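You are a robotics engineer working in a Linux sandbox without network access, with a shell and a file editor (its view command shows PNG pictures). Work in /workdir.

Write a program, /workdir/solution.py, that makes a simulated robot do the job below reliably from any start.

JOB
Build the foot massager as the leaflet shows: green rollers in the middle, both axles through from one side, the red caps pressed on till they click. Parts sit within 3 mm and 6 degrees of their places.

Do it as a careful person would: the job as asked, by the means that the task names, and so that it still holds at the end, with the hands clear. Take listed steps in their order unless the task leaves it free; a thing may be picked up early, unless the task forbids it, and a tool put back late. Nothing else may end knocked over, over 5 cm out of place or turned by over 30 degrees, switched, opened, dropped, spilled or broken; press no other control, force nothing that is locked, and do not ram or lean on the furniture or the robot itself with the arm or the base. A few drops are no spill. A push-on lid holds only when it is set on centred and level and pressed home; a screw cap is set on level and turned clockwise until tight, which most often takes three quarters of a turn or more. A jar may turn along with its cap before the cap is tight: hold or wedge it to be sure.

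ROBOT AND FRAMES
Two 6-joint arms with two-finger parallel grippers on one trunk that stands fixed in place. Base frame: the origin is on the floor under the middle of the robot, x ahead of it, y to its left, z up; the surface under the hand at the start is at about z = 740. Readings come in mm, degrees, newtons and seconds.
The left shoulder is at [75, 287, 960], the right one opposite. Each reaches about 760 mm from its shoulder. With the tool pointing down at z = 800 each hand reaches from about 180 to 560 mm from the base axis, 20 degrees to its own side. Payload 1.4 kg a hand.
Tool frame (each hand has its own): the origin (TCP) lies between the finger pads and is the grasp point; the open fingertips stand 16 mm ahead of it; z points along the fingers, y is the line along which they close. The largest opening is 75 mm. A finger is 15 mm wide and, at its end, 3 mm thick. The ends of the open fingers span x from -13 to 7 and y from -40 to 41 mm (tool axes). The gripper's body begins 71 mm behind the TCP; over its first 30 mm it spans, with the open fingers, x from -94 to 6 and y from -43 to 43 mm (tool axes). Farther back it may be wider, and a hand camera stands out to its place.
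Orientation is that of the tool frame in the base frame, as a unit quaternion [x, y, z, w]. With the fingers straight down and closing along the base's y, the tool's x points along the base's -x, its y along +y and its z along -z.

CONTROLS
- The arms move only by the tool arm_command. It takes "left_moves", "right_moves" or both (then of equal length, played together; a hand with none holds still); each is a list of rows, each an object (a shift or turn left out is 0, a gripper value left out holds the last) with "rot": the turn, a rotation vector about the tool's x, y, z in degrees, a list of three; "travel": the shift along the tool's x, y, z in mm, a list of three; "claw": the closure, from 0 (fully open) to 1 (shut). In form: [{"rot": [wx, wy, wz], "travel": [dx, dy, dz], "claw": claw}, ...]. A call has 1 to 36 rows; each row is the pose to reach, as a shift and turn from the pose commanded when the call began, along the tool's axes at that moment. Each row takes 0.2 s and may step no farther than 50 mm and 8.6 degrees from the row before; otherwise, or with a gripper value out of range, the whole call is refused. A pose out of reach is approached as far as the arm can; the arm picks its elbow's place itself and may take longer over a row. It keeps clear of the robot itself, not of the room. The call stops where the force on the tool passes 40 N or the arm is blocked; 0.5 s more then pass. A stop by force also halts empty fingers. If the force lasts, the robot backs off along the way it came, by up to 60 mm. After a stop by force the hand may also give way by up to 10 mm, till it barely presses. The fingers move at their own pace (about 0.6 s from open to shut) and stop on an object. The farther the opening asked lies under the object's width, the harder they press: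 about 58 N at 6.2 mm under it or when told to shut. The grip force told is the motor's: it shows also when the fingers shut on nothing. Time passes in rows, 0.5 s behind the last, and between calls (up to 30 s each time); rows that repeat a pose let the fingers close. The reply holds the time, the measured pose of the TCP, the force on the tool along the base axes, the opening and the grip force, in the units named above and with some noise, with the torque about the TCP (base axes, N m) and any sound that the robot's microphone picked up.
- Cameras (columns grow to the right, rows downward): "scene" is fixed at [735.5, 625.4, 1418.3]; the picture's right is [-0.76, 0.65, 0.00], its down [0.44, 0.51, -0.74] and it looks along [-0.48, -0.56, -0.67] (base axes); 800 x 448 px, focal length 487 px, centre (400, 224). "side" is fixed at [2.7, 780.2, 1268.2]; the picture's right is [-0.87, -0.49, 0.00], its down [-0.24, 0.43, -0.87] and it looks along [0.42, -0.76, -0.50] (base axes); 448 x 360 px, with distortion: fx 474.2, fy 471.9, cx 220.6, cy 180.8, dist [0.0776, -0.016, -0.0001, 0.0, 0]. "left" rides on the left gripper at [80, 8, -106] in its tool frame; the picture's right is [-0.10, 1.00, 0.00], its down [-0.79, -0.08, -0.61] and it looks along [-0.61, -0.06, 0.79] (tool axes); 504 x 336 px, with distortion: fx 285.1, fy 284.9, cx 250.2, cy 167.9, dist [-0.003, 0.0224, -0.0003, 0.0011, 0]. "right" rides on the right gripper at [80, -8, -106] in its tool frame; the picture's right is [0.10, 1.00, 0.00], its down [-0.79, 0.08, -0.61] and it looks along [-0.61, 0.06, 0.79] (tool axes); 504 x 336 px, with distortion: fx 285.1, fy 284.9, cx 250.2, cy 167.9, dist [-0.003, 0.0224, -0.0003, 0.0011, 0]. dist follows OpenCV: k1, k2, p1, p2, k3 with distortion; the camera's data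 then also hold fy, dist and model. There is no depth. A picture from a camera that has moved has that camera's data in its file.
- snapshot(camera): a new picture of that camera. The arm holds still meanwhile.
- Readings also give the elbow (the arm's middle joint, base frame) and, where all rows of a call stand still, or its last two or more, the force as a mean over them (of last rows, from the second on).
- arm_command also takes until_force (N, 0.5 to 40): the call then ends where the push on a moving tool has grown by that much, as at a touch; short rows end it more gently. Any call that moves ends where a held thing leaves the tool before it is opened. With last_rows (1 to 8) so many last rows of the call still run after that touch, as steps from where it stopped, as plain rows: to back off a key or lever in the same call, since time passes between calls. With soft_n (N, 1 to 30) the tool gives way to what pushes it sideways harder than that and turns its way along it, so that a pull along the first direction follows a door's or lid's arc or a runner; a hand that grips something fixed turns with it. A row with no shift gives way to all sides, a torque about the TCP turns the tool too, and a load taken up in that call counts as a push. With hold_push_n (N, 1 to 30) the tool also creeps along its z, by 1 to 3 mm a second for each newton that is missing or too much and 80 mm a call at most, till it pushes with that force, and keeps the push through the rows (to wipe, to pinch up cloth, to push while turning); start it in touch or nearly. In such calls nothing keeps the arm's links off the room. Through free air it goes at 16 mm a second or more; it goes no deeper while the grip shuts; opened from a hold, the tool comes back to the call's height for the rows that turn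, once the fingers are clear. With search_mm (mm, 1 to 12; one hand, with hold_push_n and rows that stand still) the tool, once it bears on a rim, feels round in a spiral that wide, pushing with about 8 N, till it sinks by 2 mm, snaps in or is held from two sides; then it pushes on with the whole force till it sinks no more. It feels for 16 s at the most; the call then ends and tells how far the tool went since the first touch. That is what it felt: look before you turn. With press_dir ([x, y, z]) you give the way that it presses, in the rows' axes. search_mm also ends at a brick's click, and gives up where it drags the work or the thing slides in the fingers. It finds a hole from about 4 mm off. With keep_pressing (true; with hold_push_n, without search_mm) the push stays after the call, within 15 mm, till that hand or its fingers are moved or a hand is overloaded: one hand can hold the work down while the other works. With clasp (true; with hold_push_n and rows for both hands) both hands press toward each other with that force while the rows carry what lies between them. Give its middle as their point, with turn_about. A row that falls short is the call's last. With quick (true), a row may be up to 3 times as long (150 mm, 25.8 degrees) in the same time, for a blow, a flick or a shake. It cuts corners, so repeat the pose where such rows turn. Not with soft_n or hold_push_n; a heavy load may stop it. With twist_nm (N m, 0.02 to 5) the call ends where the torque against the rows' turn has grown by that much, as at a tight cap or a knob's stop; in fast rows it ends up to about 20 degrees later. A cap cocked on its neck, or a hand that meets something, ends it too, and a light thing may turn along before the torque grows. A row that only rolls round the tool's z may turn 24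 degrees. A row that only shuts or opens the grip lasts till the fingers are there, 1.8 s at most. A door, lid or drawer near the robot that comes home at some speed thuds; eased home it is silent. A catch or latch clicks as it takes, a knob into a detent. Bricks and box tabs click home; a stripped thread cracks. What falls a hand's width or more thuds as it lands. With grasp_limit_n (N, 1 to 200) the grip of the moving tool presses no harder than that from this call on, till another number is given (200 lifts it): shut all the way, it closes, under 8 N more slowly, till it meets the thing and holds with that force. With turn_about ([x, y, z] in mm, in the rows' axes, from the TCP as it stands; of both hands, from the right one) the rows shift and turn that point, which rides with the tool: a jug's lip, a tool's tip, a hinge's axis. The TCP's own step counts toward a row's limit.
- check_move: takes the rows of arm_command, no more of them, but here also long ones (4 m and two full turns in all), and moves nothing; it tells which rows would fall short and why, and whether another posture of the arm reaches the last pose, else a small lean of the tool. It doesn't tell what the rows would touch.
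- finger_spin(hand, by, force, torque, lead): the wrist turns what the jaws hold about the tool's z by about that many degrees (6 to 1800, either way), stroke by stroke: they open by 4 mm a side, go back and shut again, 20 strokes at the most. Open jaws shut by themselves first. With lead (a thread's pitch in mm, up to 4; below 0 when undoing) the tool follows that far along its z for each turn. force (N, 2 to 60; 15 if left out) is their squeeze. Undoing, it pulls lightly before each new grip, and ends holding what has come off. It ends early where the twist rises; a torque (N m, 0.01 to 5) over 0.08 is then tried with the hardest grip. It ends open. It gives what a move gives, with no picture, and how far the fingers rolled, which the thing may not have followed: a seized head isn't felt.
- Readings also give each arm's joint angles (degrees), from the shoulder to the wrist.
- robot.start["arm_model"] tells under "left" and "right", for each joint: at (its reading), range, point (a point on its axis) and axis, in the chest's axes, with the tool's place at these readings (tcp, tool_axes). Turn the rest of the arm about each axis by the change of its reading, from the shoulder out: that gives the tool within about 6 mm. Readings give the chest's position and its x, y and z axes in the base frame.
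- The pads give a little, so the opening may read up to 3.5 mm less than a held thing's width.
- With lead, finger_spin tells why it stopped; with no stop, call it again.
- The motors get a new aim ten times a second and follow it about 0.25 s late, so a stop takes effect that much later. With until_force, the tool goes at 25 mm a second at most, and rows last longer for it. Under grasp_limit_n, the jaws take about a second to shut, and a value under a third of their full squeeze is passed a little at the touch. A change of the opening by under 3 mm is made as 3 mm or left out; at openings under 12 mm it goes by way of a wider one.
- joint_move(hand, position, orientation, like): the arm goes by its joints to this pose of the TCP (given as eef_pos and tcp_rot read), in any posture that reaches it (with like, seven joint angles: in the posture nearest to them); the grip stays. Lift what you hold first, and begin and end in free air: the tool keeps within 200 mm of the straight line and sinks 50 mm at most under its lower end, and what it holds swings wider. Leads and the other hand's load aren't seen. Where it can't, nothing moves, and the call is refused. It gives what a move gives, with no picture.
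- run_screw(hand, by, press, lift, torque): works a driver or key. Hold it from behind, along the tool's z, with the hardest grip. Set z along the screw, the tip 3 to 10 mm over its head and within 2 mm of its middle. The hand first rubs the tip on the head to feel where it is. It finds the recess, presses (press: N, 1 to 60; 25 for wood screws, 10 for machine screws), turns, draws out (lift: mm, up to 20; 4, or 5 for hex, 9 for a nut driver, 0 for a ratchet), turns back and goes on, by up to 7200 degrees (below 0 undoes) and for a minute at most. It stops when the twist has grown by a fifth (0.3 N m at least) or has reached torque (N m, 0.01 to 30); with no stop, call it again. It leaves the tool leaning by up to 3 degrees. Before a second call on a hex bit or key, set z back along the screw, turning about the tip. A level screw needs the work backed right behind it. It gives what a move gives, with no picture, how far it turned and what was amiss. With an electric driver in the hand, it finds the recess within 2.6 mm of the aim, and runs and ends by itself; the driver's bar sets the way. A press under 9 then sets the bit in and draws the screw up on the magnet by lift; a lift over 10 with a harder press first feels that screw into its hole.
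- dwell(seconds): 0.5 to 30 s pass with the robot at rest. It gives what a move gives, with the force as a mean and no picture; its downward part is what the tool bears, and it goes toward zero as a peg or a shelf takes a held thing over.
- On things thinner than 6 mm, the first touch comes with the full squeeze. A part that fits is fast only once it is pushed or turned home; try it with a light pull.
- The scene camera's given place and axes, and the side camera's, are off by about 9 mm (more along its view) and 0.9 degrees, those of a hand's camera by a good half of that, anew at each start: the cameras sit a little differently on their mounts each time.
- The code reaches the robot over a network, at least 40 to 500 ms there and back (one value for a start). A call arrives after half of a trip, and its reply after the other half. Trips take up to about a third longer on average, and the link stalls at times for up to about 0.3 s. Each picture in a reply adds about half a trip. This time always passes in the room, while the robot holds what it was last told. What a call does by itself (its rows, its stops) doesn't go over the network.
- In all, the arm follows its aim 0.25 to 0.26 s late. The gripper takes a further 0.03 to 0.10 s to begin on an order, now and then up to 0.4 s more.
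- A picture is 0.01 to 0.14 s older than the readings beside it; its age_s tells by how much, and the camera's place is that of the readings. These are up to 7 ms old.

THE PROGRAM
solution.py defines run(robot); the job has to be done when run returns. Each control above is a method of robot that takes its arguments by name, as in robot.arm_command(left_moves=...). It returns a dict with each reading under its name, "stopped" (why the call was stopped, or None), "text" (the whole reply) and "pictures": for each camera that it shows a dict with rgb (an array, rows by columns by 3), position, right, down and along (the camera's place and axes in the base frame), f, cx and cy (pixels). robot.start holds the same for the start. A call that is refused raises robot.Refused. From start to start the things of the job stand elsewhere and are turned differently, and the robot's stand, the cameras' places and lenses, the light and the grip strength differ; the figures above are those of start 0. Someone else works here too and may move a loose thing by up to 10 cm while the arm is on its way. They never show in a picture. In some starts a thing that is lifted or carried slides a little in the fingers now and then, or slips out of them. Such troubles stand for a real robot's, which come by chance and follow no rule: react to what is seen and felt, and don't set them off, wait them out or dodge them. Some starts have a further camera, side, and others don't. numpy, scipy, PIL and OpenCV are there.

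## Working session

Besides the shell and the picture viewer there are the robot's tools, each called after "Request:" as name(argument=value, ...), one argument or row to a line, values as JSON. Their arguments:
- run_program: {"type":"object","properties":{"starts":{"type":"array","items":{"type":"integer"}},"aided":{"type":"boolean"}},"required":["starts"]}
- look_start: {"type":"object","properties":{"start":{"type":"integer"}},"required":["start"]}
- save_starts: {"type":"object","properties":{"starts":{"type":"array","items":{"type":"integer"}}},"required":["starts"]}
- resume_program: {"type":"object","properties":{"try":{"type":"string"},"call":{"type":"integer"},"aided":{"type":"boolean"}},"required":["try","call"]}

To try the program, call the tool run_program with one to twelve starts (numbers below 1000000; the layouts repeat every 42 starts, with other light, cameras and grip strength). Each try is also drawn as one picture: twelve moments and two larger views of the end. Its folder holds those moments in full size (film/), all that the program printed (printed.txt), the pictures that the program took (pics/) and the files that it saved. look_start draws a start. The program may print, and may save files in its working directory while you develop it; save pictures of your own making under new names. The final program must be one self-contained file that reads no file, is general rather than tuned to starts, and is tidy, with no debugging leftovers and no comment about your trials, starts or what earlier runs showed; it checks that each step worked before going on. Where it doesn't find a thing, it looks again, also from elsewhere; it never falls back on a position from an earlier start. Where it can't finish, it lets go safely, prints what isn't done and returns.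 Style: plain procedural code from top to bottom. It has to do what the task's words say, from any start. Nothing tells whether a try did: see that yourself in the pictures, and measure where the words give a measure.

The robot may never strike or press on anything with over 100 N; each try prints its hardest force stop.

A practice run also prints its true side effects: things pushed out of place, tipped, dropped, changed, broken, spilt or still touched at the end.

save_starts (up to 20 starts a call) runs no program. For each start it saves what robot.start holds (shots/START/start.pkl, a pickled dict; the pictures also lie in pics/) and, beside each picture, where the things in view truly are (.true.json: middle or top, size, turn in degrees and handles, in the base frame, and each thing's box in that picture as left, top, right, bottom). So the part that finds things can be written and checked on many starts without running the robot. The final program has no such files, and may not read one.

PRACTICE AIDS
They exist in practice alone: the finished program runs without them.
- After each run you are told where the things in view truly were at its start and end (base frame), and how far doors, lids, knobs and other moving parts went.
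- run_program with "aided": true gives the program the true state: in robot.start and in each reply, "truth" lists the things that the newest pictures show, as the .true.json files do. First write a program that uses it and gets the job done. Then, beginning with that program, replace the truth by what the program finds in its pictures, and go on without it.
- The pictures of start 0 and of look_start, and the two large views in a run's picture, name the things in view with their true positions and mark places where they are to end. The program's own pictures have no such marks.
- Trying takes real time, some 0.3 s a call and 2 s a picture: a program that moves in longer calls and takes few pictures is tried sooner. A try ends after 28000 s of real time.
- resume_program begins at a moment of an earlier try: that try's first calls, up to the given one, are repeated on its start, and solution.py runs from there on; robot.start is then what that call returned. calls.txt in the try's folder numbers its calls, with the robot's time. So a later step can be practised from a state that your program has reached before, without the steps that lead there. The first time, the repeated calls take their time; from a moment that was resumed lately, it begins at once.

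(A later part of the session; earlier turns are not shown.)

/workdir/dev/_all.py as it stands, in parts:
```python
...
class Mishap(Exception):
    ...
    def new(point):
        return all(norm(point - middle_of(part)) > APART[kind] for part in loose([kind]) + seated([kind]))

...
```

View /workdir/runs/049_start171/film.png

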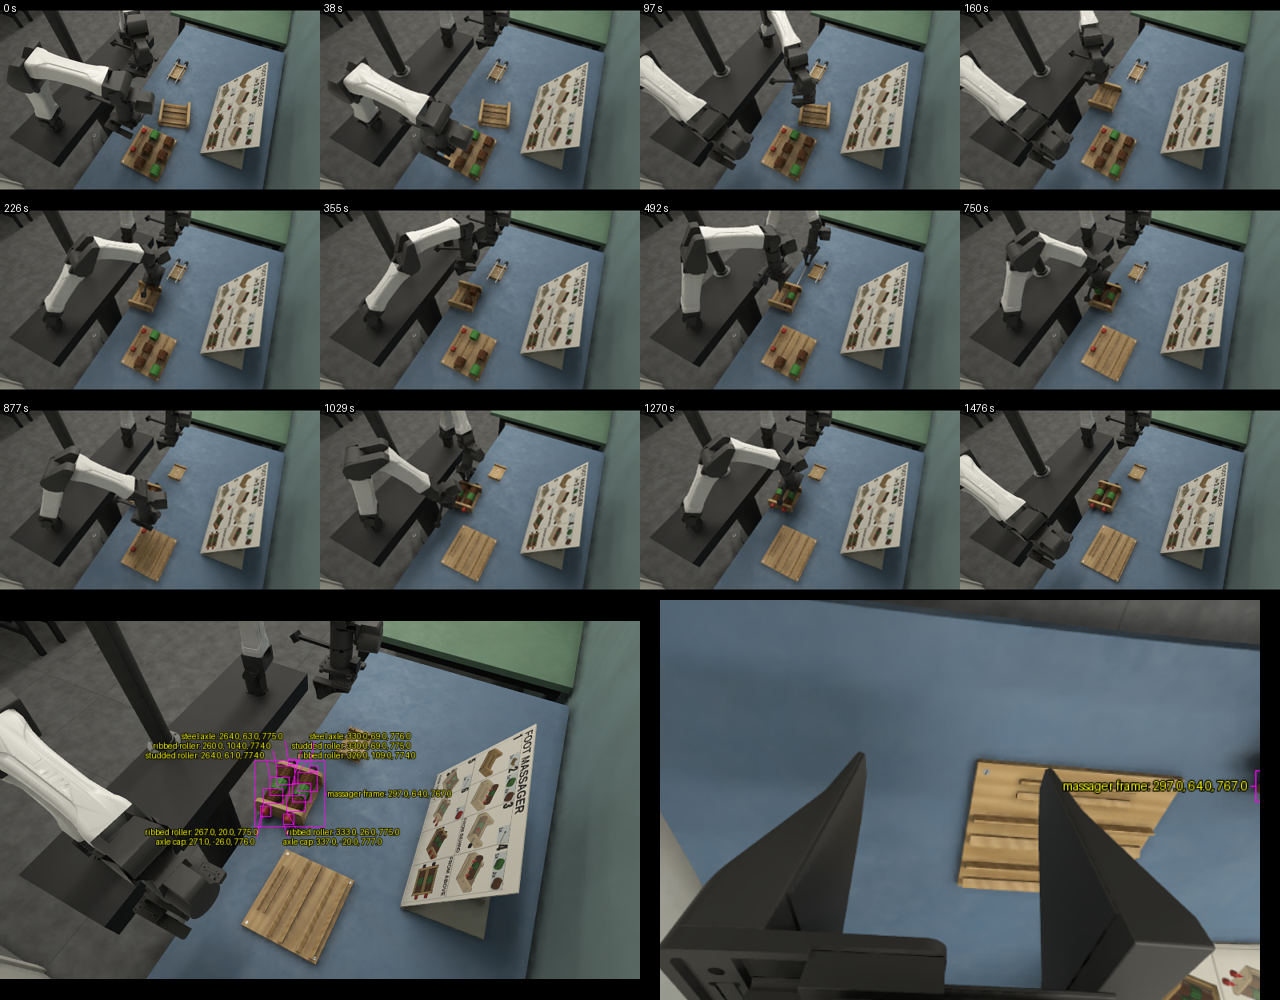

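```bash
cd /workdir && ls runs/049_start171/pics | grep png | sort -n | tail -8; python3 - <<'E'
import glob,os
from PIL import Image
fs=sorted(glob.glob('/workdir/runs/049_start171/pics/*.png'),key=lambda p:int(os.path.basename(p).split('_')[0]))[-4:]
W=Image.new('RGB',(1512,1008))
for i,f in enumerate(fs): W.paste(Image.open(f).convert('RGB').resize((756,504),Image.LANCZOS),((i%2)*756,(i//2)*504))
W.save('/workdir/v/m171.png')
E
```

```text
885_right.png
900_right.png
902_right.png
905_right.png
917_right.png
919_right.png
922_left.png
925_right.png
```

View /workdir/v/m171.png

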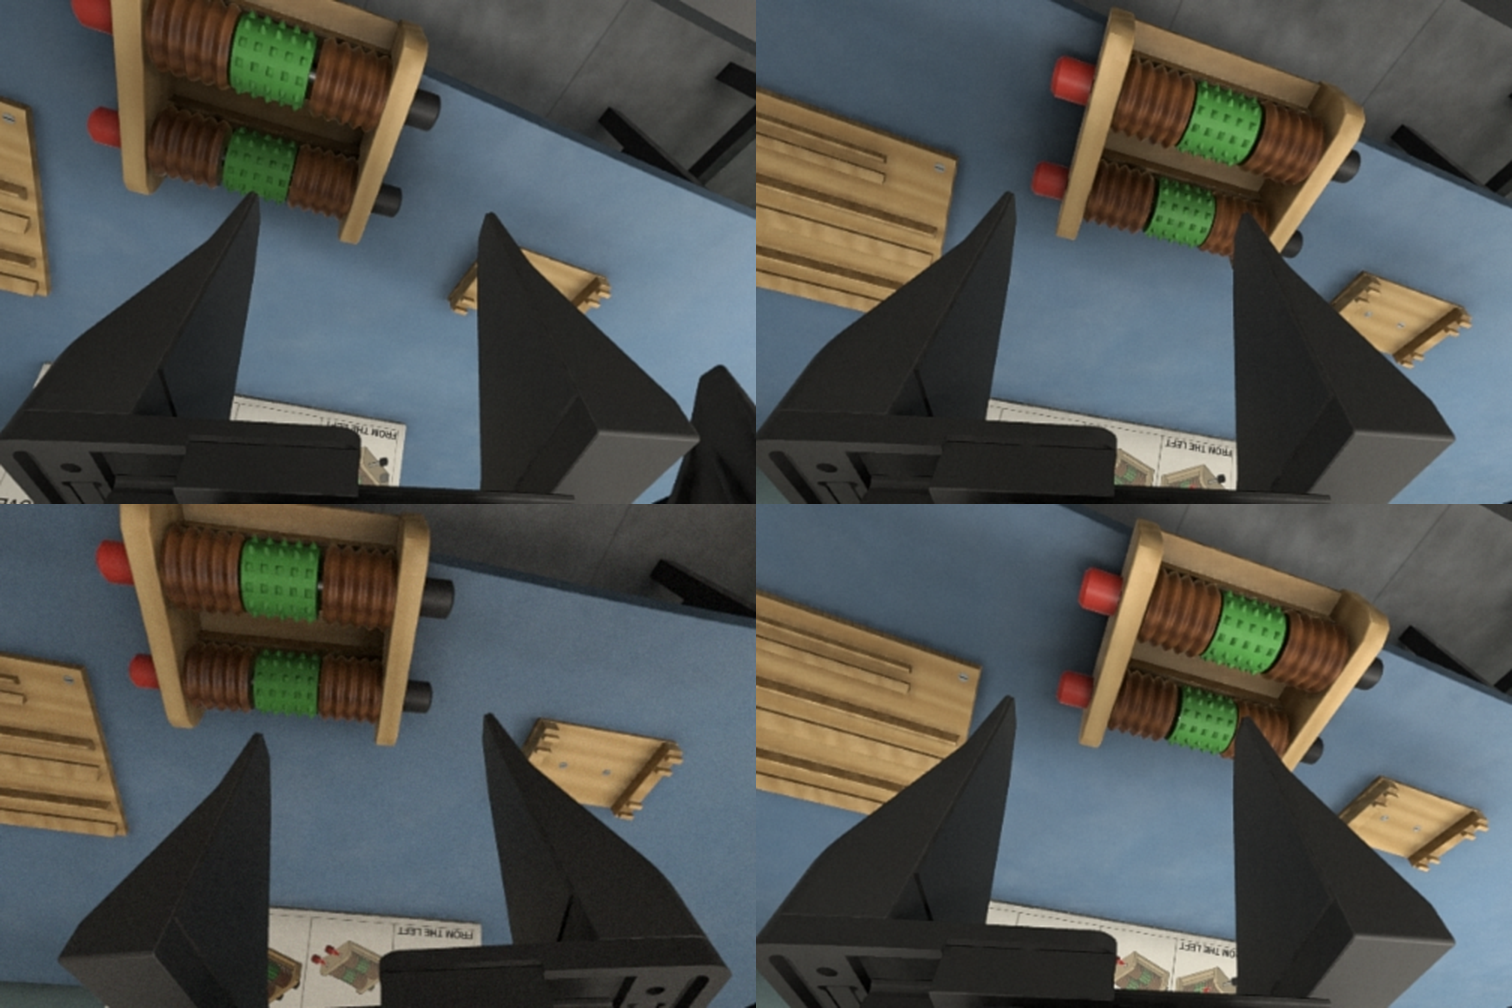

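```bash
mkdir -p /workdir/dev && cat > /workdir/dev/judge.py <<'E'
"""stdin lines: start fx fy fyaw | 6 rollers x y z (order as printed: B G B B G B) | 2 axles | 2 caps"""
import sys,numpy as np
for l in sys.stdin:
    if not l.strip(): continue
    v=[float(x) for x in l.replace('|',' ').replace(',',' ').split()]
    s,f,yaw,p=int(v[0]),np.array(v[1:3]),np.radians(v[3]),np.array(v[4:]).reshape(10,3)
    u=np.array([np.cos(yaw),np.sin(yaw)])
    if (p[8,:2]-f)@u<0:u=-u
    w=np.array([-u[1],u[0]])
    L=np.c_[(p[:,:2]-f)@u,(p[:,:2]-f)@w,p[:,2]]
    want=np.array([[0 if i in(1,4) else np.sign(L[i,0])*40.7 if i<6 else -2 if i<8 else 87,33*np.sign(L[i,1]),775] for i in range(10)])
    e=np.linalg.norm(L-want,axis=1)
    full=len({tuple(x) for x in want})==10
    print(s,'OK ' if e.max()<3 and full else 'BAD','rollers',np.round(L[:6,0],1),'max err rollers %.1f axles %.1f caps %.1f'%(e[:6].max(),e[6:8].max(),e[8:].max()))
E
cd /workdir && python3 dev/judge.py <<'E'
168 333 -9 74 | 376 22 774 301 1 774 352 -59 774 289 -40 774 364 -18 774 312 40 774 | 302 3 775 365 -16 775 | 340 -102 775 276 -83 775
169 331 -57 90 | 363 -15 774 298 -59 774 363 -100 774 297 -100 774 364 -58 774 298 -16 774 | 298 -55 775 363 -55 775 | 363 -144 775 297 -145 775
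170 282 36 84 | 244 -3 775 249 39 775 319 74 774 253 80 775 315 32 774 310 -10 774 | 249 41 775 315 34 775 | 305 -55 775 239 -48 775
171 297 64 95 | 326 109 774 264 61 774 333 26 775 267 20 775 330 69 775 260 104 774 | 330 69 776 264 63 775 | 337 -20 777 271 -26 776
172 348 -51 90 | 381 -11 774 315 -52 774 381 -94 774 315 -94 774 382 -52 774 315 -10 774 | 315 -49 775 381 -49 775 | 381 -138 775 315 -138 775
173 355 127 -111 | 400 153 774 324 138 774 371 76 774 310 100 774 386 116 774 339 177 774 | 326 141 775 387 117 775 | 355 34 775 294 58 775
174 316 34 -91 | 349 74 774 283 34 774 348 -8 774 282 -8 774 349 33 774 283 76 774 | 283 37 775 349 37 775 | 348 -53 775 282 -53 775
175 355 35 -89 | 388 77 774 322 34 774 388 -7 774 322 -7 774 388 35 774 322 76 774 | 322 37 775 388 38 775 | 389 -51 775 323 -52 775
176 334 -52 86 | 370 -14 774 301 -50 774 363 -97 774 297 -92 774 367 -54 774 304 -8 774 | 301 -47 775 367 -52 775 | 360 -141 775 294 -137 775
177 318 82 91 | 350 124 774 285 81 774 352 41 774 286 39 774 351 83 774 284 122 774 | 285 83 775 351 85 775 | 353 -4 775 287 -6 775
178 393 -56 -92 | 428 -16 774 360 -56 774 425 -100 774 359 -97 774 426 -57 774 362 -14 774 | 426 -55 775 361 -52 775 | 423 -144 775 357 -142 775
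179 393 -50 -90 | 426 -9 774 360 -51 774 426 -93 774 360 -93 774 426 -50 774 360 -10 774 | 360 -48 775 426 -48 775 | 426 -137 775 360 -137 775
E
```

```text
168 OK  rollers [-41.7  -0.8  42.8  41.9   0.1 -41.3] max err rollers 2.5 axles 1.0 caps 1.4
169 OK  rollers [-42.   2.  43.  43.   1. -41.] max err rollers 2.7 axles 1.0 caps 1.4
170 OK  rollers [ 42.8   0.5 -41.7 -40.7   0.5  42.8] max err rollers 2.4 axles 0.6 caps 1.4
171 OK  rollers [-42.3   0.1  41.   41.2  -2.1 -43.1] max err rollers 2.6 axles 1.1 caps 2.1
172 OK  rollers [-40.   1.  43.  43.   1. -41.] max err rollers 2.5 axles 0.0 caps 0.0
173 OK  rollers [-40.4   0.8  41.9  41.3  -0.8 -40.9] max err rollers 1.6 axles 1.1 caps 1.1
174 OK  rollers [-40.6   0.6  41.4  42.6   0.4 -41.4] max err rollers 2.2 axles 1.6 caps 0.8
175 OK  rollers [-41.4   0.4  42.6  41.4   0.6 -41.6] max err rollers 2.2 axles 0.6 caps 0.8
176 OK  rollers [-40.4   0.3  42.9  42.5  -0.3 -41.8] max err rollers 2.6 axles 0.7 caps 1.1
177 OK  rollers [-41.4   0.4  41.6  42.4  -0.4 -40.6] max err rollers 2.0 axles 0.4 caps 0.6
178 OK  rollers [-41.2   1.2  42.9  42.2  -0.2 -40.9] max err rollers 2.4 axles 1.2 caps 0.2
179 OK  rollers [-41.   1.  43.  43.   0. -40.] max err rollers 2.5 axles 0.0 caps 0.0
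```

Request:
run_program(
  starts=[180,181,182,183,184,185,186,187,188,189,190,191],
)

```text
start 180: the program ran to its end; ended at 1094 s after 660 calls; force stops 0; side effects: none; picture: runs/050_start180/film.png
truly, at the start (base frame, mm): massager frame middle [500.0, 104.0, 767.0], turned 27.0 degrees; ribbed roller middle [576.0, -120.0, 772.0], turned 65.0 degrees; studded roller middle [576.0, -260.0, 772.0], turned -96.0 degrees; ribbed roller middle [501.0, -190.0, 772.0], turned -145.0 degrees; ribbed roller middle [501.0, -260.0, 772.0], turned -158.0 degrees; studded roller middle [501.0, -120.0, 772.0], turned -12.0 degrees; ribbed roller middle [576.0, -190.0, 772.0], turned -96.0 degrees; steel axle middle [404.0, 321.0, 760.0], turned 0.0 degrees; steel axle middle [458.0, 321.0, 760.0], turned 0.0 degrees; axle cap middle [441.0, -161.0, 761.0], turned 90.0 degrees; axle cap middle [441.0, -221.0, 761.0], turned 90.0 degrees
truly, at the end (base frame, mm): massager frame middle [367.0, 43.0, 767.0], turned 99.0 degrees; ribbed roller middle [392.0, 90.0, 774.0], turned -171.0 degrees; studded roller middle [334.0, 37.0, 774.0], turned 9.0 degrees; ribbed roller middle [406.0, 6.0, 774.0], turned -171.0 degrees; ribbed roller middle [341.0, -4.0, 774.0], turned 9.0 degrees; studded roller middle [399.0, 48.0, 774.0], turned -171.0 degrees; ribbed roller middle [328.0, 77.0, 774.0], turned 9.0 degrees; steel axle middle [399.0, 50.0, 775.0], turned -171.0 degrees; steel axle middle [334.0, 40.0, 775.0], turned -171.0 degrees; axle cap middle [413.0, -38.0, 775.0], turned -171.0 degrees; axle cap middle [348.0, -49.0, 775.0], turned 10.0 degrees
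The massager is built.

start 181: the program ran to its end; ended at 1340 s after 700 calls; force stops 0; side effects: none; picture: runs/050_start181/film.png
truly, at the start (base frame, mm): massager frame middle [522.0, 98.0, 767.0], turned 90.0 degrees; ribbed roller middle [576.0, -120.0, 772.0], turned 65.0 degrees; studded roller middle [576.0, -260.0, 772.0], turned -96.0 degrees; ribbed roller middle [501.0, -190.0, 772.0], turned -145.0 degrees; ribbed roller middle [501.0, -260.0, 772.0], turned -158.0 degrees; studded roller middle [501.0, -120.0, 772.0], turned -12.0 degrees; ribbed roller middle [576.0, -190.0, 772.0], turned -96.0 degrees; steel axle middle [404.0, 321.0, 760.0], turned 0.0 degrees; steel axle middle [458.0, 321.0, 760.0], turned 0.0 degrees; axle cap middle [441.0, -161.0, 761.0], turned 90.0 degrees; axle cap middle [441.0, -221.0, 761.0], turned 90.0 degrees
truly, at the end (base frame, mm): massager frame middle [395.0, 37.0, 767.0], turned 89.0 degrees; ribbed roller middle [428.0, 79.0, 774.0], turned -1.0 degrees; studded roller middle [362.0, 38.0, 774.0], turned 179.0 degrees; ribbed roller middle [427.0, -6.0, 774.0], turned -1.0 degrees; ribbed roller middle [361.0, -4.0, 774.0], turned -1.0 degrees; studded roller middle [428.0, 36.0, 774.0], turned -1.0 degrees; ribbed roller middle [362.0, 79.0, 774.0], turned 179.0 degrees; steel axle middle [428.0, 39.0, 775.0], turned -1.0 degrees; steel axle middle [362.0, 41.0, 775.0], turned -1.0 degrees; axle cap middle [427.0, -50.0, 775.0], turned 179.0 degrees; axle cap middle [361.0, -49.0, 775.0], turned 0.0 degrees
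The massager is built.

start 182: the program ran to its end; ended at 1941 s after 1006 calls; force stops 0; side effects: none; picture: runs/050_start182/film.png
truly, at the start (base frame, mm): massager frame middle [480.0, 1.0, 767.0], turned 72.0 degrees; ribbed roller middle [576.0, -220.0, 772.0], turned 65.0 degrees; studded roller middle [576.0, -360.0, 772.0], turned -96.0 degrees; ribbed roller middle [501.0, -290.0, 772.0], turned -145.0 degrees; ribbed roller middle [501.0, -360.0, 772.0], turned -158.0 degrees; studded roller middle [501.0, -220.0, 772.0], turned -12.0 degrees; ribbed roller middle [576.0, -290.0, 772.0], turned -96.0 degrees; steel axle middle [404.0, 221.0, 760.0], turned 0.0 degrees; steel axle middle [458.0, 221.0, 760.0], turned 0.0 degrees; axle cap middle [441.0, -261.0, 761.0], turned 90.0 degrees; axle cap middle [438.0, -363.0, 759.0], turned -80.0 degrees
truly, at the end (base frame, mm): massager frame middle [382.0, -59.0, 767.0], turned 90.0 degrees; ribbed roller middle [415.0, -18.0, 774.0], turned 0.0 degrees; studded roller middle [349.0, -60.0, 774.0], turned -180.0 degrees; ribbed roller middle [416.0, -101.0, 774.0], turned 0.0 degrees; ribbed roller middle [350.0, -102.0, 774.0], turned -180.0 degrees; studded roller middle [415.0, -59.0, 774.0], turned 0.0 degrees; ribbed roller middle [349.0, -19.0, 774.0], turned -180.0 degrees; steel axle middle [349.0, -57.0, 775.0], turned 0.0 degrees; steel axle middle [415.0, -56.0, 775.0], turned 0.0 degrees; axle cap middle [416.0, -146.0, 775.0], turned 1.0 degrees; axle cap middle [350.0, -146.0, 775.0], turned 0.0 degrees
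Mishap: the frame doesn't come to the place of work
Mishap: the brown part had to be laid afresh
Mishap: the brown part had to be laid afresh
Mishap: the brown part had to be laid afresh
Mishap: the brown part had to be laid afresh
Mishap: the green part had to be laid afresh
The massager is built.

start 183: the program ran to its end; ended at 1111 s after 717 calls; force stops 0; side effects: none; picture: runs/050_start183/film.png
truly, at the start (base frame, mm): massager frame middle [355.0, 111.0, 767.0], turned -147.0 degrees; ribbed roller middle [476.0, -120.0, 772.0], turned 65.0 degrees; studded roller middle [476.0, -260.0, 772.0], turned -96.0 degrees; ribbed roller middle [401.0, -190.0, 772.0], turned -145.0 degrees; ribbed roller middle [401.0, -260.0, 772.0], turned -158.0 degrees; studded roller middle [401.0, -120.0, 772.0], turned -12.0 degrees; ribbed roller middle [476.0, -190.0, 772.0], turned -96.0 degrees; steel axle middle [304.0, 321.0, 760.0], turned 0.0 degrees; steel axle middle [358.0, 321.0, 760.0], turned 0.0 degrees; axle cap middle [334.0, -113.0, 759.0], turned -85.0 degrees; axle cap middle [341.0, -221.0, 761.0], turned 90.0 degrees; leaflet middle [707.0, 198.0, 873.0], turned -78.0 degrees
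truly, at the end (base frame, mm): massager frame middle [326.0, 34.0, 767.0], turned -89.0 degrees; ribbed roller middle [359.0, 74.0, 774.0], turned 1.0 degrees; studded roller middle [293.0, 32.0, 774.0], turned 1.0 degrees; ribbed roller middle [360.0, -9.0, 774.0], turned 1.0 degrees; ribbed roller middle [294.0, -9.0, 774.0], turned 1.0 degrees; studded roller middle [359.0, 34.0, 774.0], turned 1.0 degrees; ribbed roller middle [293.0, 74.0, 774.0], turned 1.0 degrees; steel axle middle [293.0, 36.0, 775.0], turned 1.0 degrees; steel axle middle [359.0, 36.0, 775.0], turned 1.0 degrees; axle cap middle [360.0, -53.0, 775.0], turned -180.0 degrees; axle cap middle [294.0, -54.0, 775.0], turned -180.0 degrees
Mishap: the brown part isn't where it was
The massager is built.

start 184: the program ran to its end; ended at 996 s after 674 calls; force stops 0; side effects: none; picture: runs/050_start184/film.png
truly, at the start (base frame, mm): massager frame middle [516.0, 52.0, 767.0], turned -157.0 degrees; ribbed roller middle [576.0, -170.0, 772.0], turned 65.0 degrees; studded roller middle [576.0, -310.0, 772.0], turned -96.0 degrees; ribbed roller middle [501.0, -240.0, 772.0], turned -145.0 degrees; ribbed roller middle [501.0, -310.0, 772.0], turned -158.0 degrees; studded roller middle [501.0, -170.0, 772.0], turned -12.0 degrees; ribbed roller middle [576.0, -240.0, 772.0], turned -96.0 degrees; steel axle middle [404.0, 271.0, 760.0], turned 0.0 degrees; steel axle middle [458.0, 271.0, 760.0], turned 0.0 degrees; axle cap middle [441.0, -211.0, 761.0], turned 90.0 degrees; axle cap middle [441.0, -271.0, 761.0], turned 90.0 degrees
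truly, at the end (base frame, mm): massager frame middle [353.0, 58.0, 767.0], turned -80.0 degrees; ribbed roller middle [378.0, 104.0, 774.0], turned 10.0 degrees; studded roller middle [321.0, 52.0, 774.0], turned -170.0 degrees; ribbed roller middle [393.0, 22.0, 774.0], turned 10.0 degrees; ribbed roller middle [328.0, 11.0, 774.0], turned -170.0 degrees; studded roller middle [385.0, 64.0, 774.0], turned 10.0 degrees; ribbed roller middle [313.0, 93.0, 774.0], turned -170.0 degrees; steel axle middle [385.0, 66.0, 775.0], turned 10.0 degrees; steel axle middle [320.0, 55.0, 775.0], turned -170.0 degrees; axle cap middle [401.0, -22.0, 775.0], turned -162.0 degrees; axle cap middle [336.0, -33.0, 775.0], turned -170.0 degrees
The massager is built.

start 185: the program ran to its end; ended at 1083 s after 722 calls; force stops 0; side effects: none; picture: runs/050_start185/film.png
truly, at the start (base frame, mm): massager frame middle [483.0, 278.0, 767.0], turned -22.0 degrees; ribbed roller middle [476.0, -20.0, 772.0], turned 65.0 degrees; studded roller middle [476.0, -160.0, 772.0], turned -96.0 degrees; ribbed roller middle [401.0, -90.0, 772.0], turned -145.0 degrees; ribbed roller middle [401.0, -160.0, 772.0], turned -158.0 degrees; studded roller middle [401.0, -20.0, 772.0], turned -12.0 degrees; ribbed roller middle [476.0, -90.0, 772.0], turned -95.0 degrees; steel axle middle [303.0, 421.0, 760.0], turned 0.0 degrees; steel axle middle [357.0, 421.0, 760.0], turned 0.0 degrees; axle cap middle [341.0, -61.0, 761.0], turned 90.0 degrees; axle cap middle [341.0, -121.0, 761.0], turned 90.0 degrees; leaflet middle [760.0, 181.0, 873.0], turned -82.0 degrees
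truly, at the end (base frame, mm): massager frame middle [352.0, 122.0, 767.0], turned -111.0 degrees; ribbed roller middle [398.0, 147.0, 774.0], turned -21.0 degrees; studded roller middle [322.0, 133.0, 774.0], turned -21.0 degrees; ribbed roller middle [369.0, 71.0, 774.0], turned -21.0 degrees; ribbed roller middle [307.0, 94.0, 774.0], turned -21.0 degrees; studded roller middle [383.0, 110.0, 774.0], turned -21.0 degrees; ribbed roller middle [336.0, 170.0, 774.0], turned -21.0 degrees; steel axle middle [322.0, 135.0, 775.0], turned -21.0 degrees; steel axle middle [384.0, 112.0, 775.0], turned -21.0 degrees; axle cap middle [353.0, 29.0, 775.0], turned 159.0 degrees; axle cap middle [291.0, 52.0, 775.0], turned 158.0 degrees
The massager is built.

start 186: the program ran to its end; ended at 1104 s after 703 calls; force stops 0; side effects: none; picture: runs/050_start186/film.png
truly, at the start (base frame, mm): massager frame middle [447.0, 35.0, 767.0], turned 31.0 degrees; ribbed roller middle [476.0, -170.0, 772.0], turned 65.0 degrees; studded roller middle [476.0, -310.0, 772.0], turned -96.0 degrees; ribbed roller middle [401.0, -240.0, 772.0], turned -145.0 degrees; ribbed roller middle [401.0, -310.0, 772.0], turned -158.0 degrees; studded roller middle [401.0, -170.0, 772.0], turned -12.0 degrees; ribbed roller middle [476.0, -240.0, 772.0], turned -96.0 degrees; steel axle middle [304.0, 271.0, 760.0], turned 0.0 degrees; steel axle middle [358.0, 271.0, 760.0], turned 0.0 degrees; axle cap middle [341.0, -211.0, 761.0], turned 90.0 degrees; axle cap middle [341.0, -271.0, 761.0], turned 90.0 degrees
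truly, at the end (base frame, mm): massager frame middle [308.0, -8.0, 767.0], turned 85.0 degrees; ribbed roller middle [345.0, 31.0, 774.0], turned -5.0 degrees; studded roller middle [276.0, -5.0, 774.0], turned -5.0 degrees; ribbed roller middle [338.0, -53.0, 774.0], turned -5.0 degrees; ribbed roller middle [272.0, -47.0, 774.0], turned -5.0 degrees; studded roller middle [341.0, -11.0, 774.0], turned -5.0 degrees; ribbed roller middle [279.0, 36.0, 774.0], turned -5.0 degrees; steel axle middle [276.0, -3.0, 775.0], turned -5.0 degrees; steel axle middle [341.0, -9.0, 775.0], turned -5.0 degrees; axle cap middle [334.0, -98.0, 775.0], turned 174.0 degrees; axle cap middle [268.0, -92.0, 775.0], turned 175.0 degrees
The massager is built.

start 187: the program ran to its end; ended at 1058 s after 709 calls; force stops 0; side effects: none; picture: runs/050_start187/film.png
truly, at the start (base frame, mm): massager frame middle [428.0, -11.0, 767.0], turned 125.0 degrees; ribbed roller middle [476.0, -220.0, 772.0], turned 65.0 degrees; studded roller middle [476.0, -360.0, 772.0], turned -96.0 degrees; ribbed roller middle [401.0, -290.0, 772.0], turned -145.0 degrees; ribbed roller middle [401.0, -360.0, 772.0], turned -158.0 degrees; studded roller middle [401.0, -220.0, 772.0], turned -12.0 degrees; ribbed roller middle [476.0, -290.0, 772.0], turned -96.0 degrees; steel axle middle [304.0, 221.0, 760.0], turned 0.0 degrees; steel axle middle [358.0, 221.0, 760.0], turned 0.0 degrees; axle cap middle [341.0, -261.0, 761.0], turned 90.0 degrees; axle cap middle [341.0, -321.0, 761.0], turned 90.0 degrees
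truly, at the end (base frame, mm): massager frame middle [324.0, -48.0, 767.0], turned 85.0 degrees; ribbed roller middle [361.0, -10.0, 774.0], turned -5.0 degrees; studded roller middle [291.0, -46.0, 774.0], turned -5.0 degrees; ribbed roller middle [353.0, -93.0, 774.0], turned -5.0 degrees; ribbed roller middle [287.0, -87.0, 774.0], turned -5.0 degrees; studded roller middle [357.0, -51.0, 774.0], turned -5.0 degrees; ribbed roller middle [295.0, -5.0, 774.0], turned -5.0 degrees; steel axle middle [291.0, -43.0, 775.0], turned -5.0 degrees; steel axle middle [357.0, -49.0, 775.0], turned -5.0 degrees; axle cap middle [349.0, -138.0, 775.0], turned 173.0 degrees; axle cap middle [283.0, -132.0, 775.0], turned -5.0 degrees
The massager is built.

start 188: the program ran to its end; ended at 1351 s after 806 calls; force stops 0; side effects: none; picture: runs/050_start188/film.png
truly, at the start (base frame, mm): massager frame middle [490.0, 105.0, 767.0], turned -136.0 degrees; ribbed roller middle [626.0, -120.0, 772.0], turned 65.0 degrees; studded roller middle [626.0, -260.0, 772.0], turned -96.0 degrees; ribbed roller middle [551.0, -190.0, 772.0], turned -145.0 degrees; ribbed roller middle [551.0, -260.0, 772.0], turned -158.0 degrees; studded roller middle [551.0, -120.0, 772.0], turned -12.0 degrees; ribbed roller middle [626.0, -190.0, 772.0], turned -96.0 degrees; steel axle middle [454.0, 321.0, 760.0], turned 0.0 degrees; steel axle middle [508.0, 321.0, 760.0], turned 0.0 degrees; axle cap middle [491.0, -161.0, 761.0], turned 90.0 degrees; axle cap middle [491.0, -221.0, 761.0], turned 90.0 degrees
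truly, at the end (base frame, mm): massager frame middle [416.0, 36.0, 767.0], turned -89.0 degrees; ribbed roller middle [448.0, 78.0, 774.0], turned -179.0 degrees; studded roller middle [383.0, 34.0, 774.0], turned -179.0 degrees; ribbed roller middle [450.0, -5.0, 774.0], turned 1.0 degrees; ribbed roller middle [384.0, -7.0, 774.0], turned 1.0 degrees; studded roller middle [449.0, 37.0, 774.0], turned 1.0 degrees; ribbed roller middle [382.0, 76.0, 774.0], turned -179.0 degrees; steel axle middle [449.0, 39.0, 775.0], turned 1.0 degrees; steel axle middle [383.0, 37.0, 775.0], turned -179.0 degrees; axle cap middle [451.0, -50.0, 775.0], turned 3.0 degrees; axle cap middle [385.0, -52.0, 775.0], turned 180.0 degrees
The massager is built.

start 189: the program ran to its end; ended at 1135 s after 703 calls; force stops 0; side effects: none; picture: runs/050_start189/film.png
truly, at the start (base frame, mm): massager frame middle [428.0, 59.0, 767.0], turned -17.0 degrees; ribbed roller middle [476.0, -170.0, 772.0], turned 65.0 degrees; studded roller middle [476.0, -310.0, 772.0], turned -96.0 degrees; ribbed roller middle [401.0, -240.0, 772.0], turned -145.0 degrees; ribbed roller middle [401.0, -310.0, 772.0], turned -158.0 degrees; studded roller middle [401.0, -170.0, 772.0], turned -12.0 degrees; ribbed roller middle [476.0, -240.0, 772.0], turned -96.0 degrees; steel axle middle [304.0, 271.0, 760.0], turned 0.0 degrees; steel axle middle [358.0, 271.0, 760.0], turned 0.0 degrees; axle cap middle [341.0, -211.0, 761.0], turned 90.0 degrees; axle cap middle [331.0, -165.0, 759.0], turned -84.0 degrees
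truly, at the end (base frame, mm): massager frame middle [317.0, -4.0, 767.0], turned 85.0 degrees; ribbed roller middle [353.0, 33.0, 774.0], turned -5.0 degrees; studded roller middle [284.0, -2.0, 774.0], turned -5.0 degrees; ribbed roller middle [346.0, -50.0, 774.0], turned -5.0 degrees; ribbed roller middle [280.0, -44.0, 774.0], turned 175.0 degrees; studded roller middle [350.0, -8.0, 774.0], turned -5.0 degrees; ribbed roller middle [287.0, 38.0, 774.0], turned -5.0 degrees; steel axle middle [284.0, 0.0, 775.0], turned -5.0 degrees; steel axle middle [350.0, -5.0, 775.0], turned -5.0 degrees; axle cap middle [276.0, -89.0, 775.0], turned 175.0 degrees; axle cap middle [342.0, -94.0, 775.0], turned 175.0 degrees
The massager is built.

start 190: the program ran to its end; ended at 1446 s after 818 calls; force stops 0; side effects: none; picture: runs/050_start190/film.png
truly, at the start (base frame, mm): massager frame middle [479.0, 128.0, 767.0], turned -12.0 degrees; ribbed roller middle [576.0, -20.0, 772.0], turned 65.0 degrees; studded roller middle [576.0, -160.0, 772.0], turned -96.0 degrees; ribbed roller middle [501.0, -90.0, 772.0], turned -145.0 degrees; ribbed roller middle [501.0, -160.0, 772.0], turned -158.0 degrees; studded roller middle [501.0, -20.0, 772.0], turned -12.0 degrees; ribbed roller middle [576.0, -90.0, 772.0], turned -95.0 degrees; steel axle middle [403.0, 421.0, 760.0], turned 0.0 degrees; steel axle middle [457.0, 421.0, 760.0], turned 0.0 degrees; axle cap middle [441.0, -61.0, 761.0], turned 90.0 degrees; axle cap middle [441.0, -121.0, 761.0], turned 90.0 degrees
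truly, at the end (base frame, mm): massager frame middle [358.0, 120.0, 767.0], turned -90.0 degrees; ribbed roller middle [392.0, 160.0, 774.0], turned 180.0 degrees; studded roller middle [325.0, 120.0, 774.0], turned 0.0 degrees; ribbed roller middle [391.0, 77.0, 774.0], turned 180.0 degrees; ribbed roller middle [325.0, 78.0, 774.0], turned 0.0 degrees; studded roller middle [391.0, 119.0, 774.0], turned 0.0 degrees; ribbed roller middle [326.0, 161.0, 774.0], turned 180.0 degrees; steel axle middle [391.0, 122.0, 775.0], turned 0.0 degrees; steel axle middle [325.0, 123.0, 775.0], turned 0.0 degrees; axle cap middle [391.0, 32.0, 775.0], turned 0.0 degrees; axle cap middle [325.0, 33.0, 775.0], turned 0.0 degrees
Mishap: the brown part has slipped out
Mishap: the brown part hasn't come up with the fingers
The massager is built.

start 191: the program ran to its end; ended at 909 s after 623 calls; force stops 0; side effects: none; picture: runs/050_start191/film.png
truly, at the start (base frame, mm): massager frame middle [528.0, -15.0, 767.0], turned 88.0 degrees; ribbed roller middle [576.0, -170.0, 772.0], turned 65.0 degrees; studded roller middle [576.0, -310.0, 772.0], turned -96.0 degrees; ribbed roller middle [501.0, -240.0, 772.0], turned -145.0 degrees; ribbed roller middle [501.0, -310.0, 772.0], turned -158.0 degrees; studded roller middle [501.0, -170.0, 772.0], turned -12.0 degrees; ribbed roller middle [576.0, -240.0, 772.0], turned -96.0 degrees; steel axle middle [404.0, 271.0, 760.0], turned 0.0 degrees; steel axle middle [458.0, 271.0, 760.0], turned 0.0 degrees; axle cap middle [441.0, -211.0, 761.0], turned 90.0 degrees; axle cap middle [441.0, -271.0, 761.0], turned 90.0 degrees
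truly, at the end (base frame, mm): massager frame middle [367.0, 5.0, 767.0], turned 79.0 degrees; ribbed roller middle [407.0, 37.0, 774.0], turned 169.0 degrees; studded roller middle [334.0, 11.0, 774.0], turned -11.0 degrees; ribbed roller middle [392.0, -41.0, 774.0], turned -11.0 degrees; ribbed roller middle [327.0, -27.0, 774.0], turned -11.0 degrees; studded roller middle [399.0, -3.0, 774.0], turned 169.0 degrees; ribbed roller middle [342.0, 50.0, 774.0], turned -11.0 degrees; steel axle middle [336.0, 18.0, 775.0], turned -11.0 degrees; steel axle middle [400.0, 1.0, 775.0], turned -11.0 degrees; axle cap middle [383.0, -87.0, 775.0], turned 169.0 degrees; axle cap middle [441.0, -271.0, 761.0], turned 90.0 degrees; leaflet middle [830.0, -2.0, 873.0], turned -89.0 degrees
Mishap: the right hand was stopped on its way
Mishap: the right hand cannot rise
Mishap: the right hand cannot rise
Mishap: the right hand cannot rise
Mishap: the right hand cannot rise
Mishap: the right hand cannot rise
Mishap: the right hand cannot rise
Mishap: the right hand cannot rise
Mishap: the right hand cannot rise
Mishap: the right hand cannot rise
Mishap: the right hand cannot rise
Mishap: the right hand cannot rise
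Mishap: the right hand cannot rise
Mishap: the right hand cannot rise
Not done: the second cap, spacing the rollers
Mishap: the right hand cannot rise
Mishap: the right hand cannot rise
```

```bash
cd /workdir; cmp solution.py final_v2.py && echo same; tail -25 runs/050_start191/calls.txt | cut -c1-300; ls runs/050_start191/pics | grep png | sort -n | tail -6; ls runs/050_start191/film
```

```text
same
599 865.1 s arm_command
600 866.1 s arm_command
601 867.1 s arm_command
602 868.1 s arm_command
603 869.1 s arm_command
604 870.1 s arm_command
605 871.0 s arm_command
606 872.0 s arm_command
607 873.0 s arm_command
608 874.0 s arm_command
609 875.0 s arm_command
610 875.8 s arm_command
611 879.0 s arm_command
612 879.9 s arm_command
613 880.9 s arm_command
614 883.3 s arm_command
615 884.1 s arm_command
616 886.5 s arm_command
617 892.3 s arm_command
618 893.2 s arm_command
619 900.1 s arm_command
620 900.2 s snapshot
621 907.3 s arm_command
622 907.4 s snapshot
623 909.0 s arm_command
621_right.png
623_left.png
625_left.png
627_left.png
674_right.png
676_right.png
00_0s.png
01_38s.png
02_84s.png
03_112s.png
04_158s.png
05_222s.png
06_309s.png
07_426s.png
08_591s.png
09_691s.png
10_811s.png
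11_909s.png
```

View /workdir/runs/050_start191/film.png

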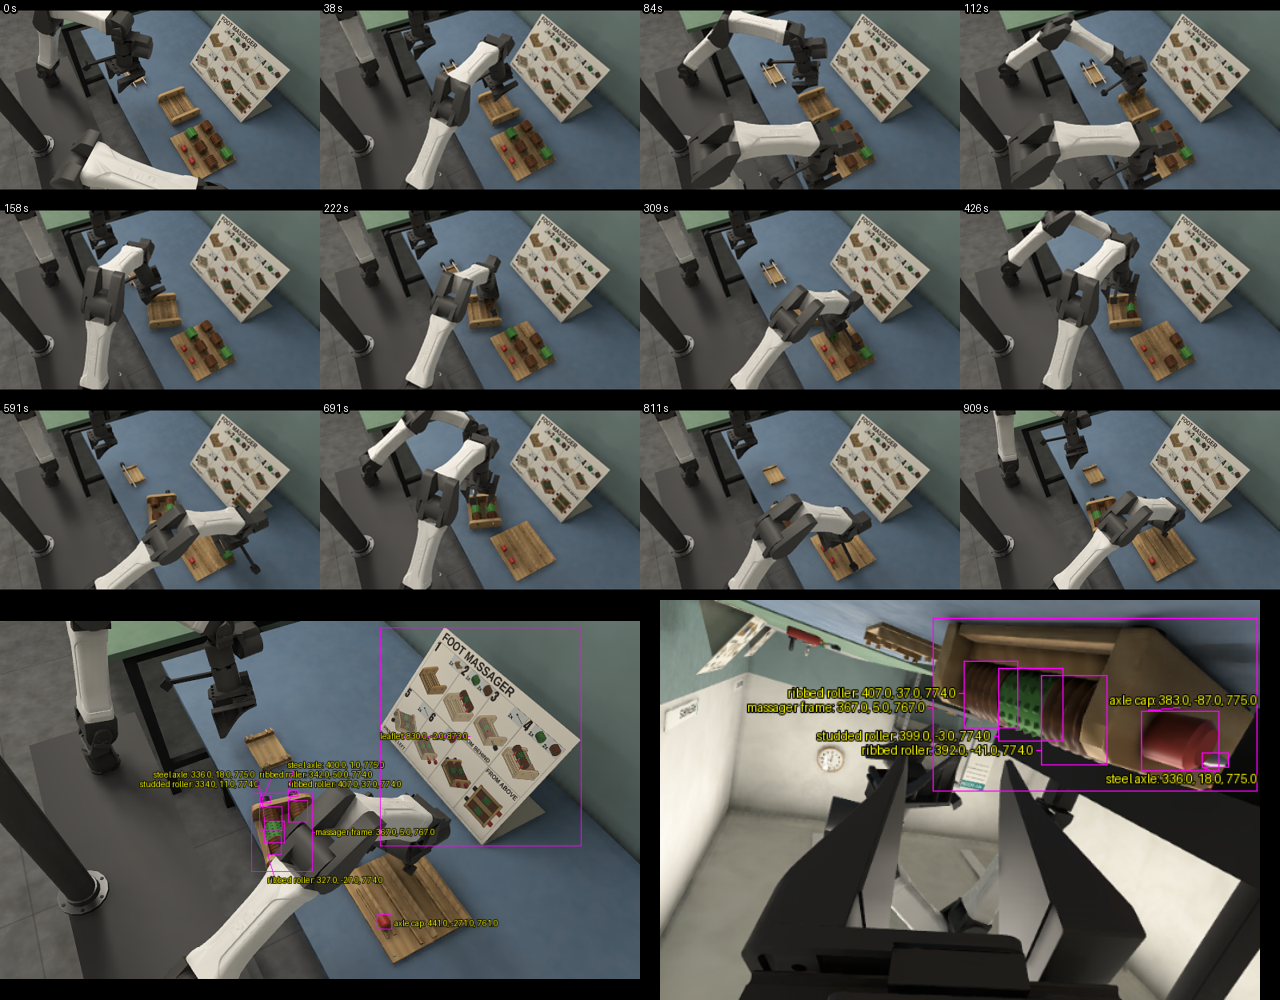

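```bash
cd /workdir && cat runs/050_start191/pics/674_right.json | head -c 900; echo; cat runs/050_start191/pics/676_right.json | head -c 900; echo; sed -n 612,623p runs/050_start191/calls.txt; python3 - <<'E'
from PIL import Image
d='/workdir/runs/050_start191/'
W=Image.new('RGB',(1608,784))
for i,f in enumerate(['pics/674_right.png','pics/676_right.png']): W.paste(Image.open(d+f).convert('RGB'),(i*804,0))
for i,f in enumerate(['film/10_811s.png','film/11_909s.png']): W.paste(Image.open(d+f).convert('RGB').resize((800,448)),(i*804,336))
W.save('/workdir/v/m191.png')
E
cat dev/devkit.py; cat dev/main.py
```

```text
{"position": [366.5, -206.4, 891.5], "right": [-0.4011, 0.8621, 0.3098], "down": [0.6465, 0.0268, 0.7624], "along": [0.649, 0.5061, -0.5681], "f": 285.1, "cx": 250.2, "cy": 167.9, "fy": 284.9, "dist": [-0.003, 0.0224, -0.0003, 0.0011, 0], "model": "radial", "age_s": 0.095}
{"position": [513.0, -276.5, 791.6], "right": [-0.9235, -0.3321, -0.1916], "down": [-0.1744, -0.081, 0.9813], "along": [-0.3415, 0.9397, 0.0169], "f": 285.1, "cx": 250.2, "cy": 167.9, "fy": 284.9, "dist": [-0.003, 0.0224, -0.0003, 0.0011, 0], "model": "radial", "age_s": 0.105}
612 879.9 s arm_command
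613 880.9 s arm_command
614 883.3 s arm_command
615 884.1 s arm_command
616 886.5 s arm_command
617 892.3 s arm_command
618 893.2 s arm_command
619 900.1 s arm_command
620 900.2 s snapshot
621 907.3 s arm_command
622 907.4 s snapshot
623 909.0 s arm_command


# ======== development only
import pickle, time, os, sys, traceback
from PIL import Image
np.set_printoptions(precision=1, suppress=True, linewidth=200)
DEV = dict(n=0, trace=[], shown=0, t=0, truth={}, t0=time.time(), offline=False)
PAL = np.array([(0,0,0),(60,90,200),(128,128,128),(240,200,100),(130,60,20),(255,0,0),(0,200,0)], np.uint8)
def say(*a):
    text = f"[{DEV['n']} {DEV['t']:.0f}s] " + " ".join(f"{x:.2f}" if isinstance(x, float) else str(x) for x in a)
    if DEV["offline"]: print(text); return
    with open("log.txt", "a") as f: f.write(text + "\n")
def trace(hand, path, aims, way, before, touching):
    if 0: DEV["trace"].append(dict(n=DEV["n"], hand=hand, goal=path[-1], aim=aims[-1], way=way, before=before, q=arms[hand]["q"], touching=touching, rows=len(path), droop=arms[hand]["droop"].copy()))
def draw(view, items=(), k=2, gamma=.8, blockers=None, lab=False):
    im = cv2.resize(PAL[view['label']] if lab else (255*(view['rgb'].clip(0,255)/255)**gamma).astype(np.uint8), None, fx=k, fy=k, interpolation=cv2.INTER_NEAREST if lab else cv2.INTER_CUBIC)
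    for place, shape in items:
        P, N = outline(view, place, shape, gripper_of(view) if blockers is None else blockers); uv = pixels(view, apply(place, P))
        if len(uv) == 0: continue
        o = find_edges(view, uv, N, shape, 3)
        for u, x in zip(uv, o): cv2.circle(im, tuple(int(round(a)) for a in (u+.5)*k-.5), 1, (255,0,255) if np.isnan(x) else (0,255,255) if abs(x) < 2*shape['rough'] else (255,255,0), -1)
    return im
def show(view, items, name, blockers=None):
    if DEV["offline"]: return
    Image.fromarray(draw(view, items, blockers=blockers)).save(f"o{DEV['n']:03d}_{name}.jpg", quality=88)
def checkpoint(name):
    keep = {k: v for k, v in world.items() if k != "robot"}
    def slim(v): return {k: (x if k not in ("rgb", "light") else x.astype(np.float16)) for k, x in v.items()}
    memo = {}
    def one(v, full):
        if id(v) not in memo: memo[id(v)] = slim(v) if full else {k: x for k, x in v.items() if k in ("hand", "q")}
        return memo[id(v)]
    keep["views"] = [one(v, name in ("survey", "studied")) for v in world["views"]]
    if name not in ("survey", "studied"): keep["views"] = []
    pickle.dump((arms, keep, DEV), open(f"state_{name}.pkl", "wb")); say("CHECKPOINT", name)
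def dump(name, views, **more):
    if DEV["offline"]: return
    slim = [{k: (x if k not in ("rgb", "light") else x.astype(np.float16)) for k, x in v.items()} for v in views]
    keep = {k: v for k, v in world.items() if k in ("frame", "parts")}
    pickle.dump((arms, keep, slim, more, DEV["truth"][max(DEV["truth"])] if DEV["truth"] else None), open(f"d{DEV['n']:03d}_{name}.pkl", "wb"))
def undump(path):
    A, W, V, more, T = pickle.load(open(path, "rb"))
    arms.clear(); arms.update(A); world.update(W); DEV["truth"] = {0: T} if T else {}
    for v in V:
        for k in ("rgb", "light"): v[k] = v[k].astype(np.float32)
    return V, more
def restore(path):
    A, W, D = pickle.load(open(path, "rb"))
    arms.clear(); arms.update(A); world.update(W); DEV.update({k: D[k] for k in ("n", "t", "truth", "stage") if k in D})
    for s in world["sightings"]: s.update(s.pop("view", {}))
    for v in world["views"]:
        for k in ("rgb", "light"): v[k] = v[k].astype(np.float32)
class Spy:
    def __init__(self, robot): self.robot = robot; self.start = robot.start; self.Refused = robot.Refused; self.see(robot.start)
    def see(self, r):
        DEV["t"] = r.get("t", DEV["t"])
        if "left_force" in r: self.last = r
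        if r.get("truth"): DEV["truth"] = {DEV["n"]: r["truth"]}
        if "text" in r and not DEV["offline"]: open("texts.txt", "a").write(f"--- {DEV['n']}\n" + r["text"] + "\n")
        odd = [l for l in r.get("text", "").split("\n") if l and not l.startswith(("t:", "left", "right", "chest", "stops so far"))]
        if odd and "t" in r and DEV["n"]: say("TEXT", odd)
        return r
    def __getattr__(self, name):
        def call(**k):
            r = getattr(self.robot, name)(**k); DEV["n"] += 1
            return self.see(r)
        return call
def truth(name=""):
    if not DEV["truth"]: return []
    return [(t["name"][:6], t["centre"], t["yaw"], t["tilt"]) for t in DEV["truth"][max(DEV["truth"])] if name in t["name"]]
DEBUG_SQUEEZE = False
def truth_local(only=""):
    """true parts in the true frame's axes"""
    T = DEV["truth"][max(DEV["truth"])] if DEV["truth"] else []
    F = [t for t in T if "frame" in t["name"]]
    if not F: return "no frame"
    yaw = F[0]["yaw"] + (0 if np.sin(F[0]["yaw"] * RAD) < 0 else 180)
    f = flat(*F[0]["centre"][:2], TABLE_Z, yaw)
    return f"frame {F[0]['centre']} {yaw} " + " ".join(f"{t['name'][:4]}{apply(inv(f), t['centre'])}{t['tilt'] if t['tilt'] != 90 else ''}" for t in T if only in t["name"] and "frame" not in t["name"] and norm(apply(inv(f), t["centre"])[:2]) < 130)

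NAMES = ["studied", "placed", "row1", "row-1", "squared", "cap1", "cap-1", "spaced"]
def run(robot):
    robot = Spy(robot)
    world.update(robot=robot, frame=np.eye(4), sightings=[], stands=[], views=[], parts=[], sounds=[], failures=0)
    if RESUME: restore(RESUME); note(robot.start) if "left_eef_pos" in robot.start else None
    else:
        for hand in HANDS: set_up_arm(hand, robot.start)
        note(robot.start)
        for hand in HANDS: sight_fingers(prepare(hand, robot.start["pictures"][hand]))
    skip = bool(RESUME)
    if RESUME and "state_mishap" in RESUME:
        first = DEV["stage"]; recover(); skip = False
    else: first = 0
    try:
        for i, (name, (_, *step)) in enumerate(zip(NAMES, STEPS)):
            if i < first: continue
            if skip: skip = not RESUME.endswith(f"state_{name}.pkl"); continue
            DEV["stage"] = i
            if not attempt(*step): say("NOT DONE", name); print("NOT DONE", name); break
            say("TRUTH", truth_local()); checkpoint(name)
            if name == STOP: break
        else: say("BUILT"); print("BUILT")
        let_go()
    except Exception:
        say(traceback.format_exc()); checkpoint("failed")
    say("real", time.time() - DEV["t0"])
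```

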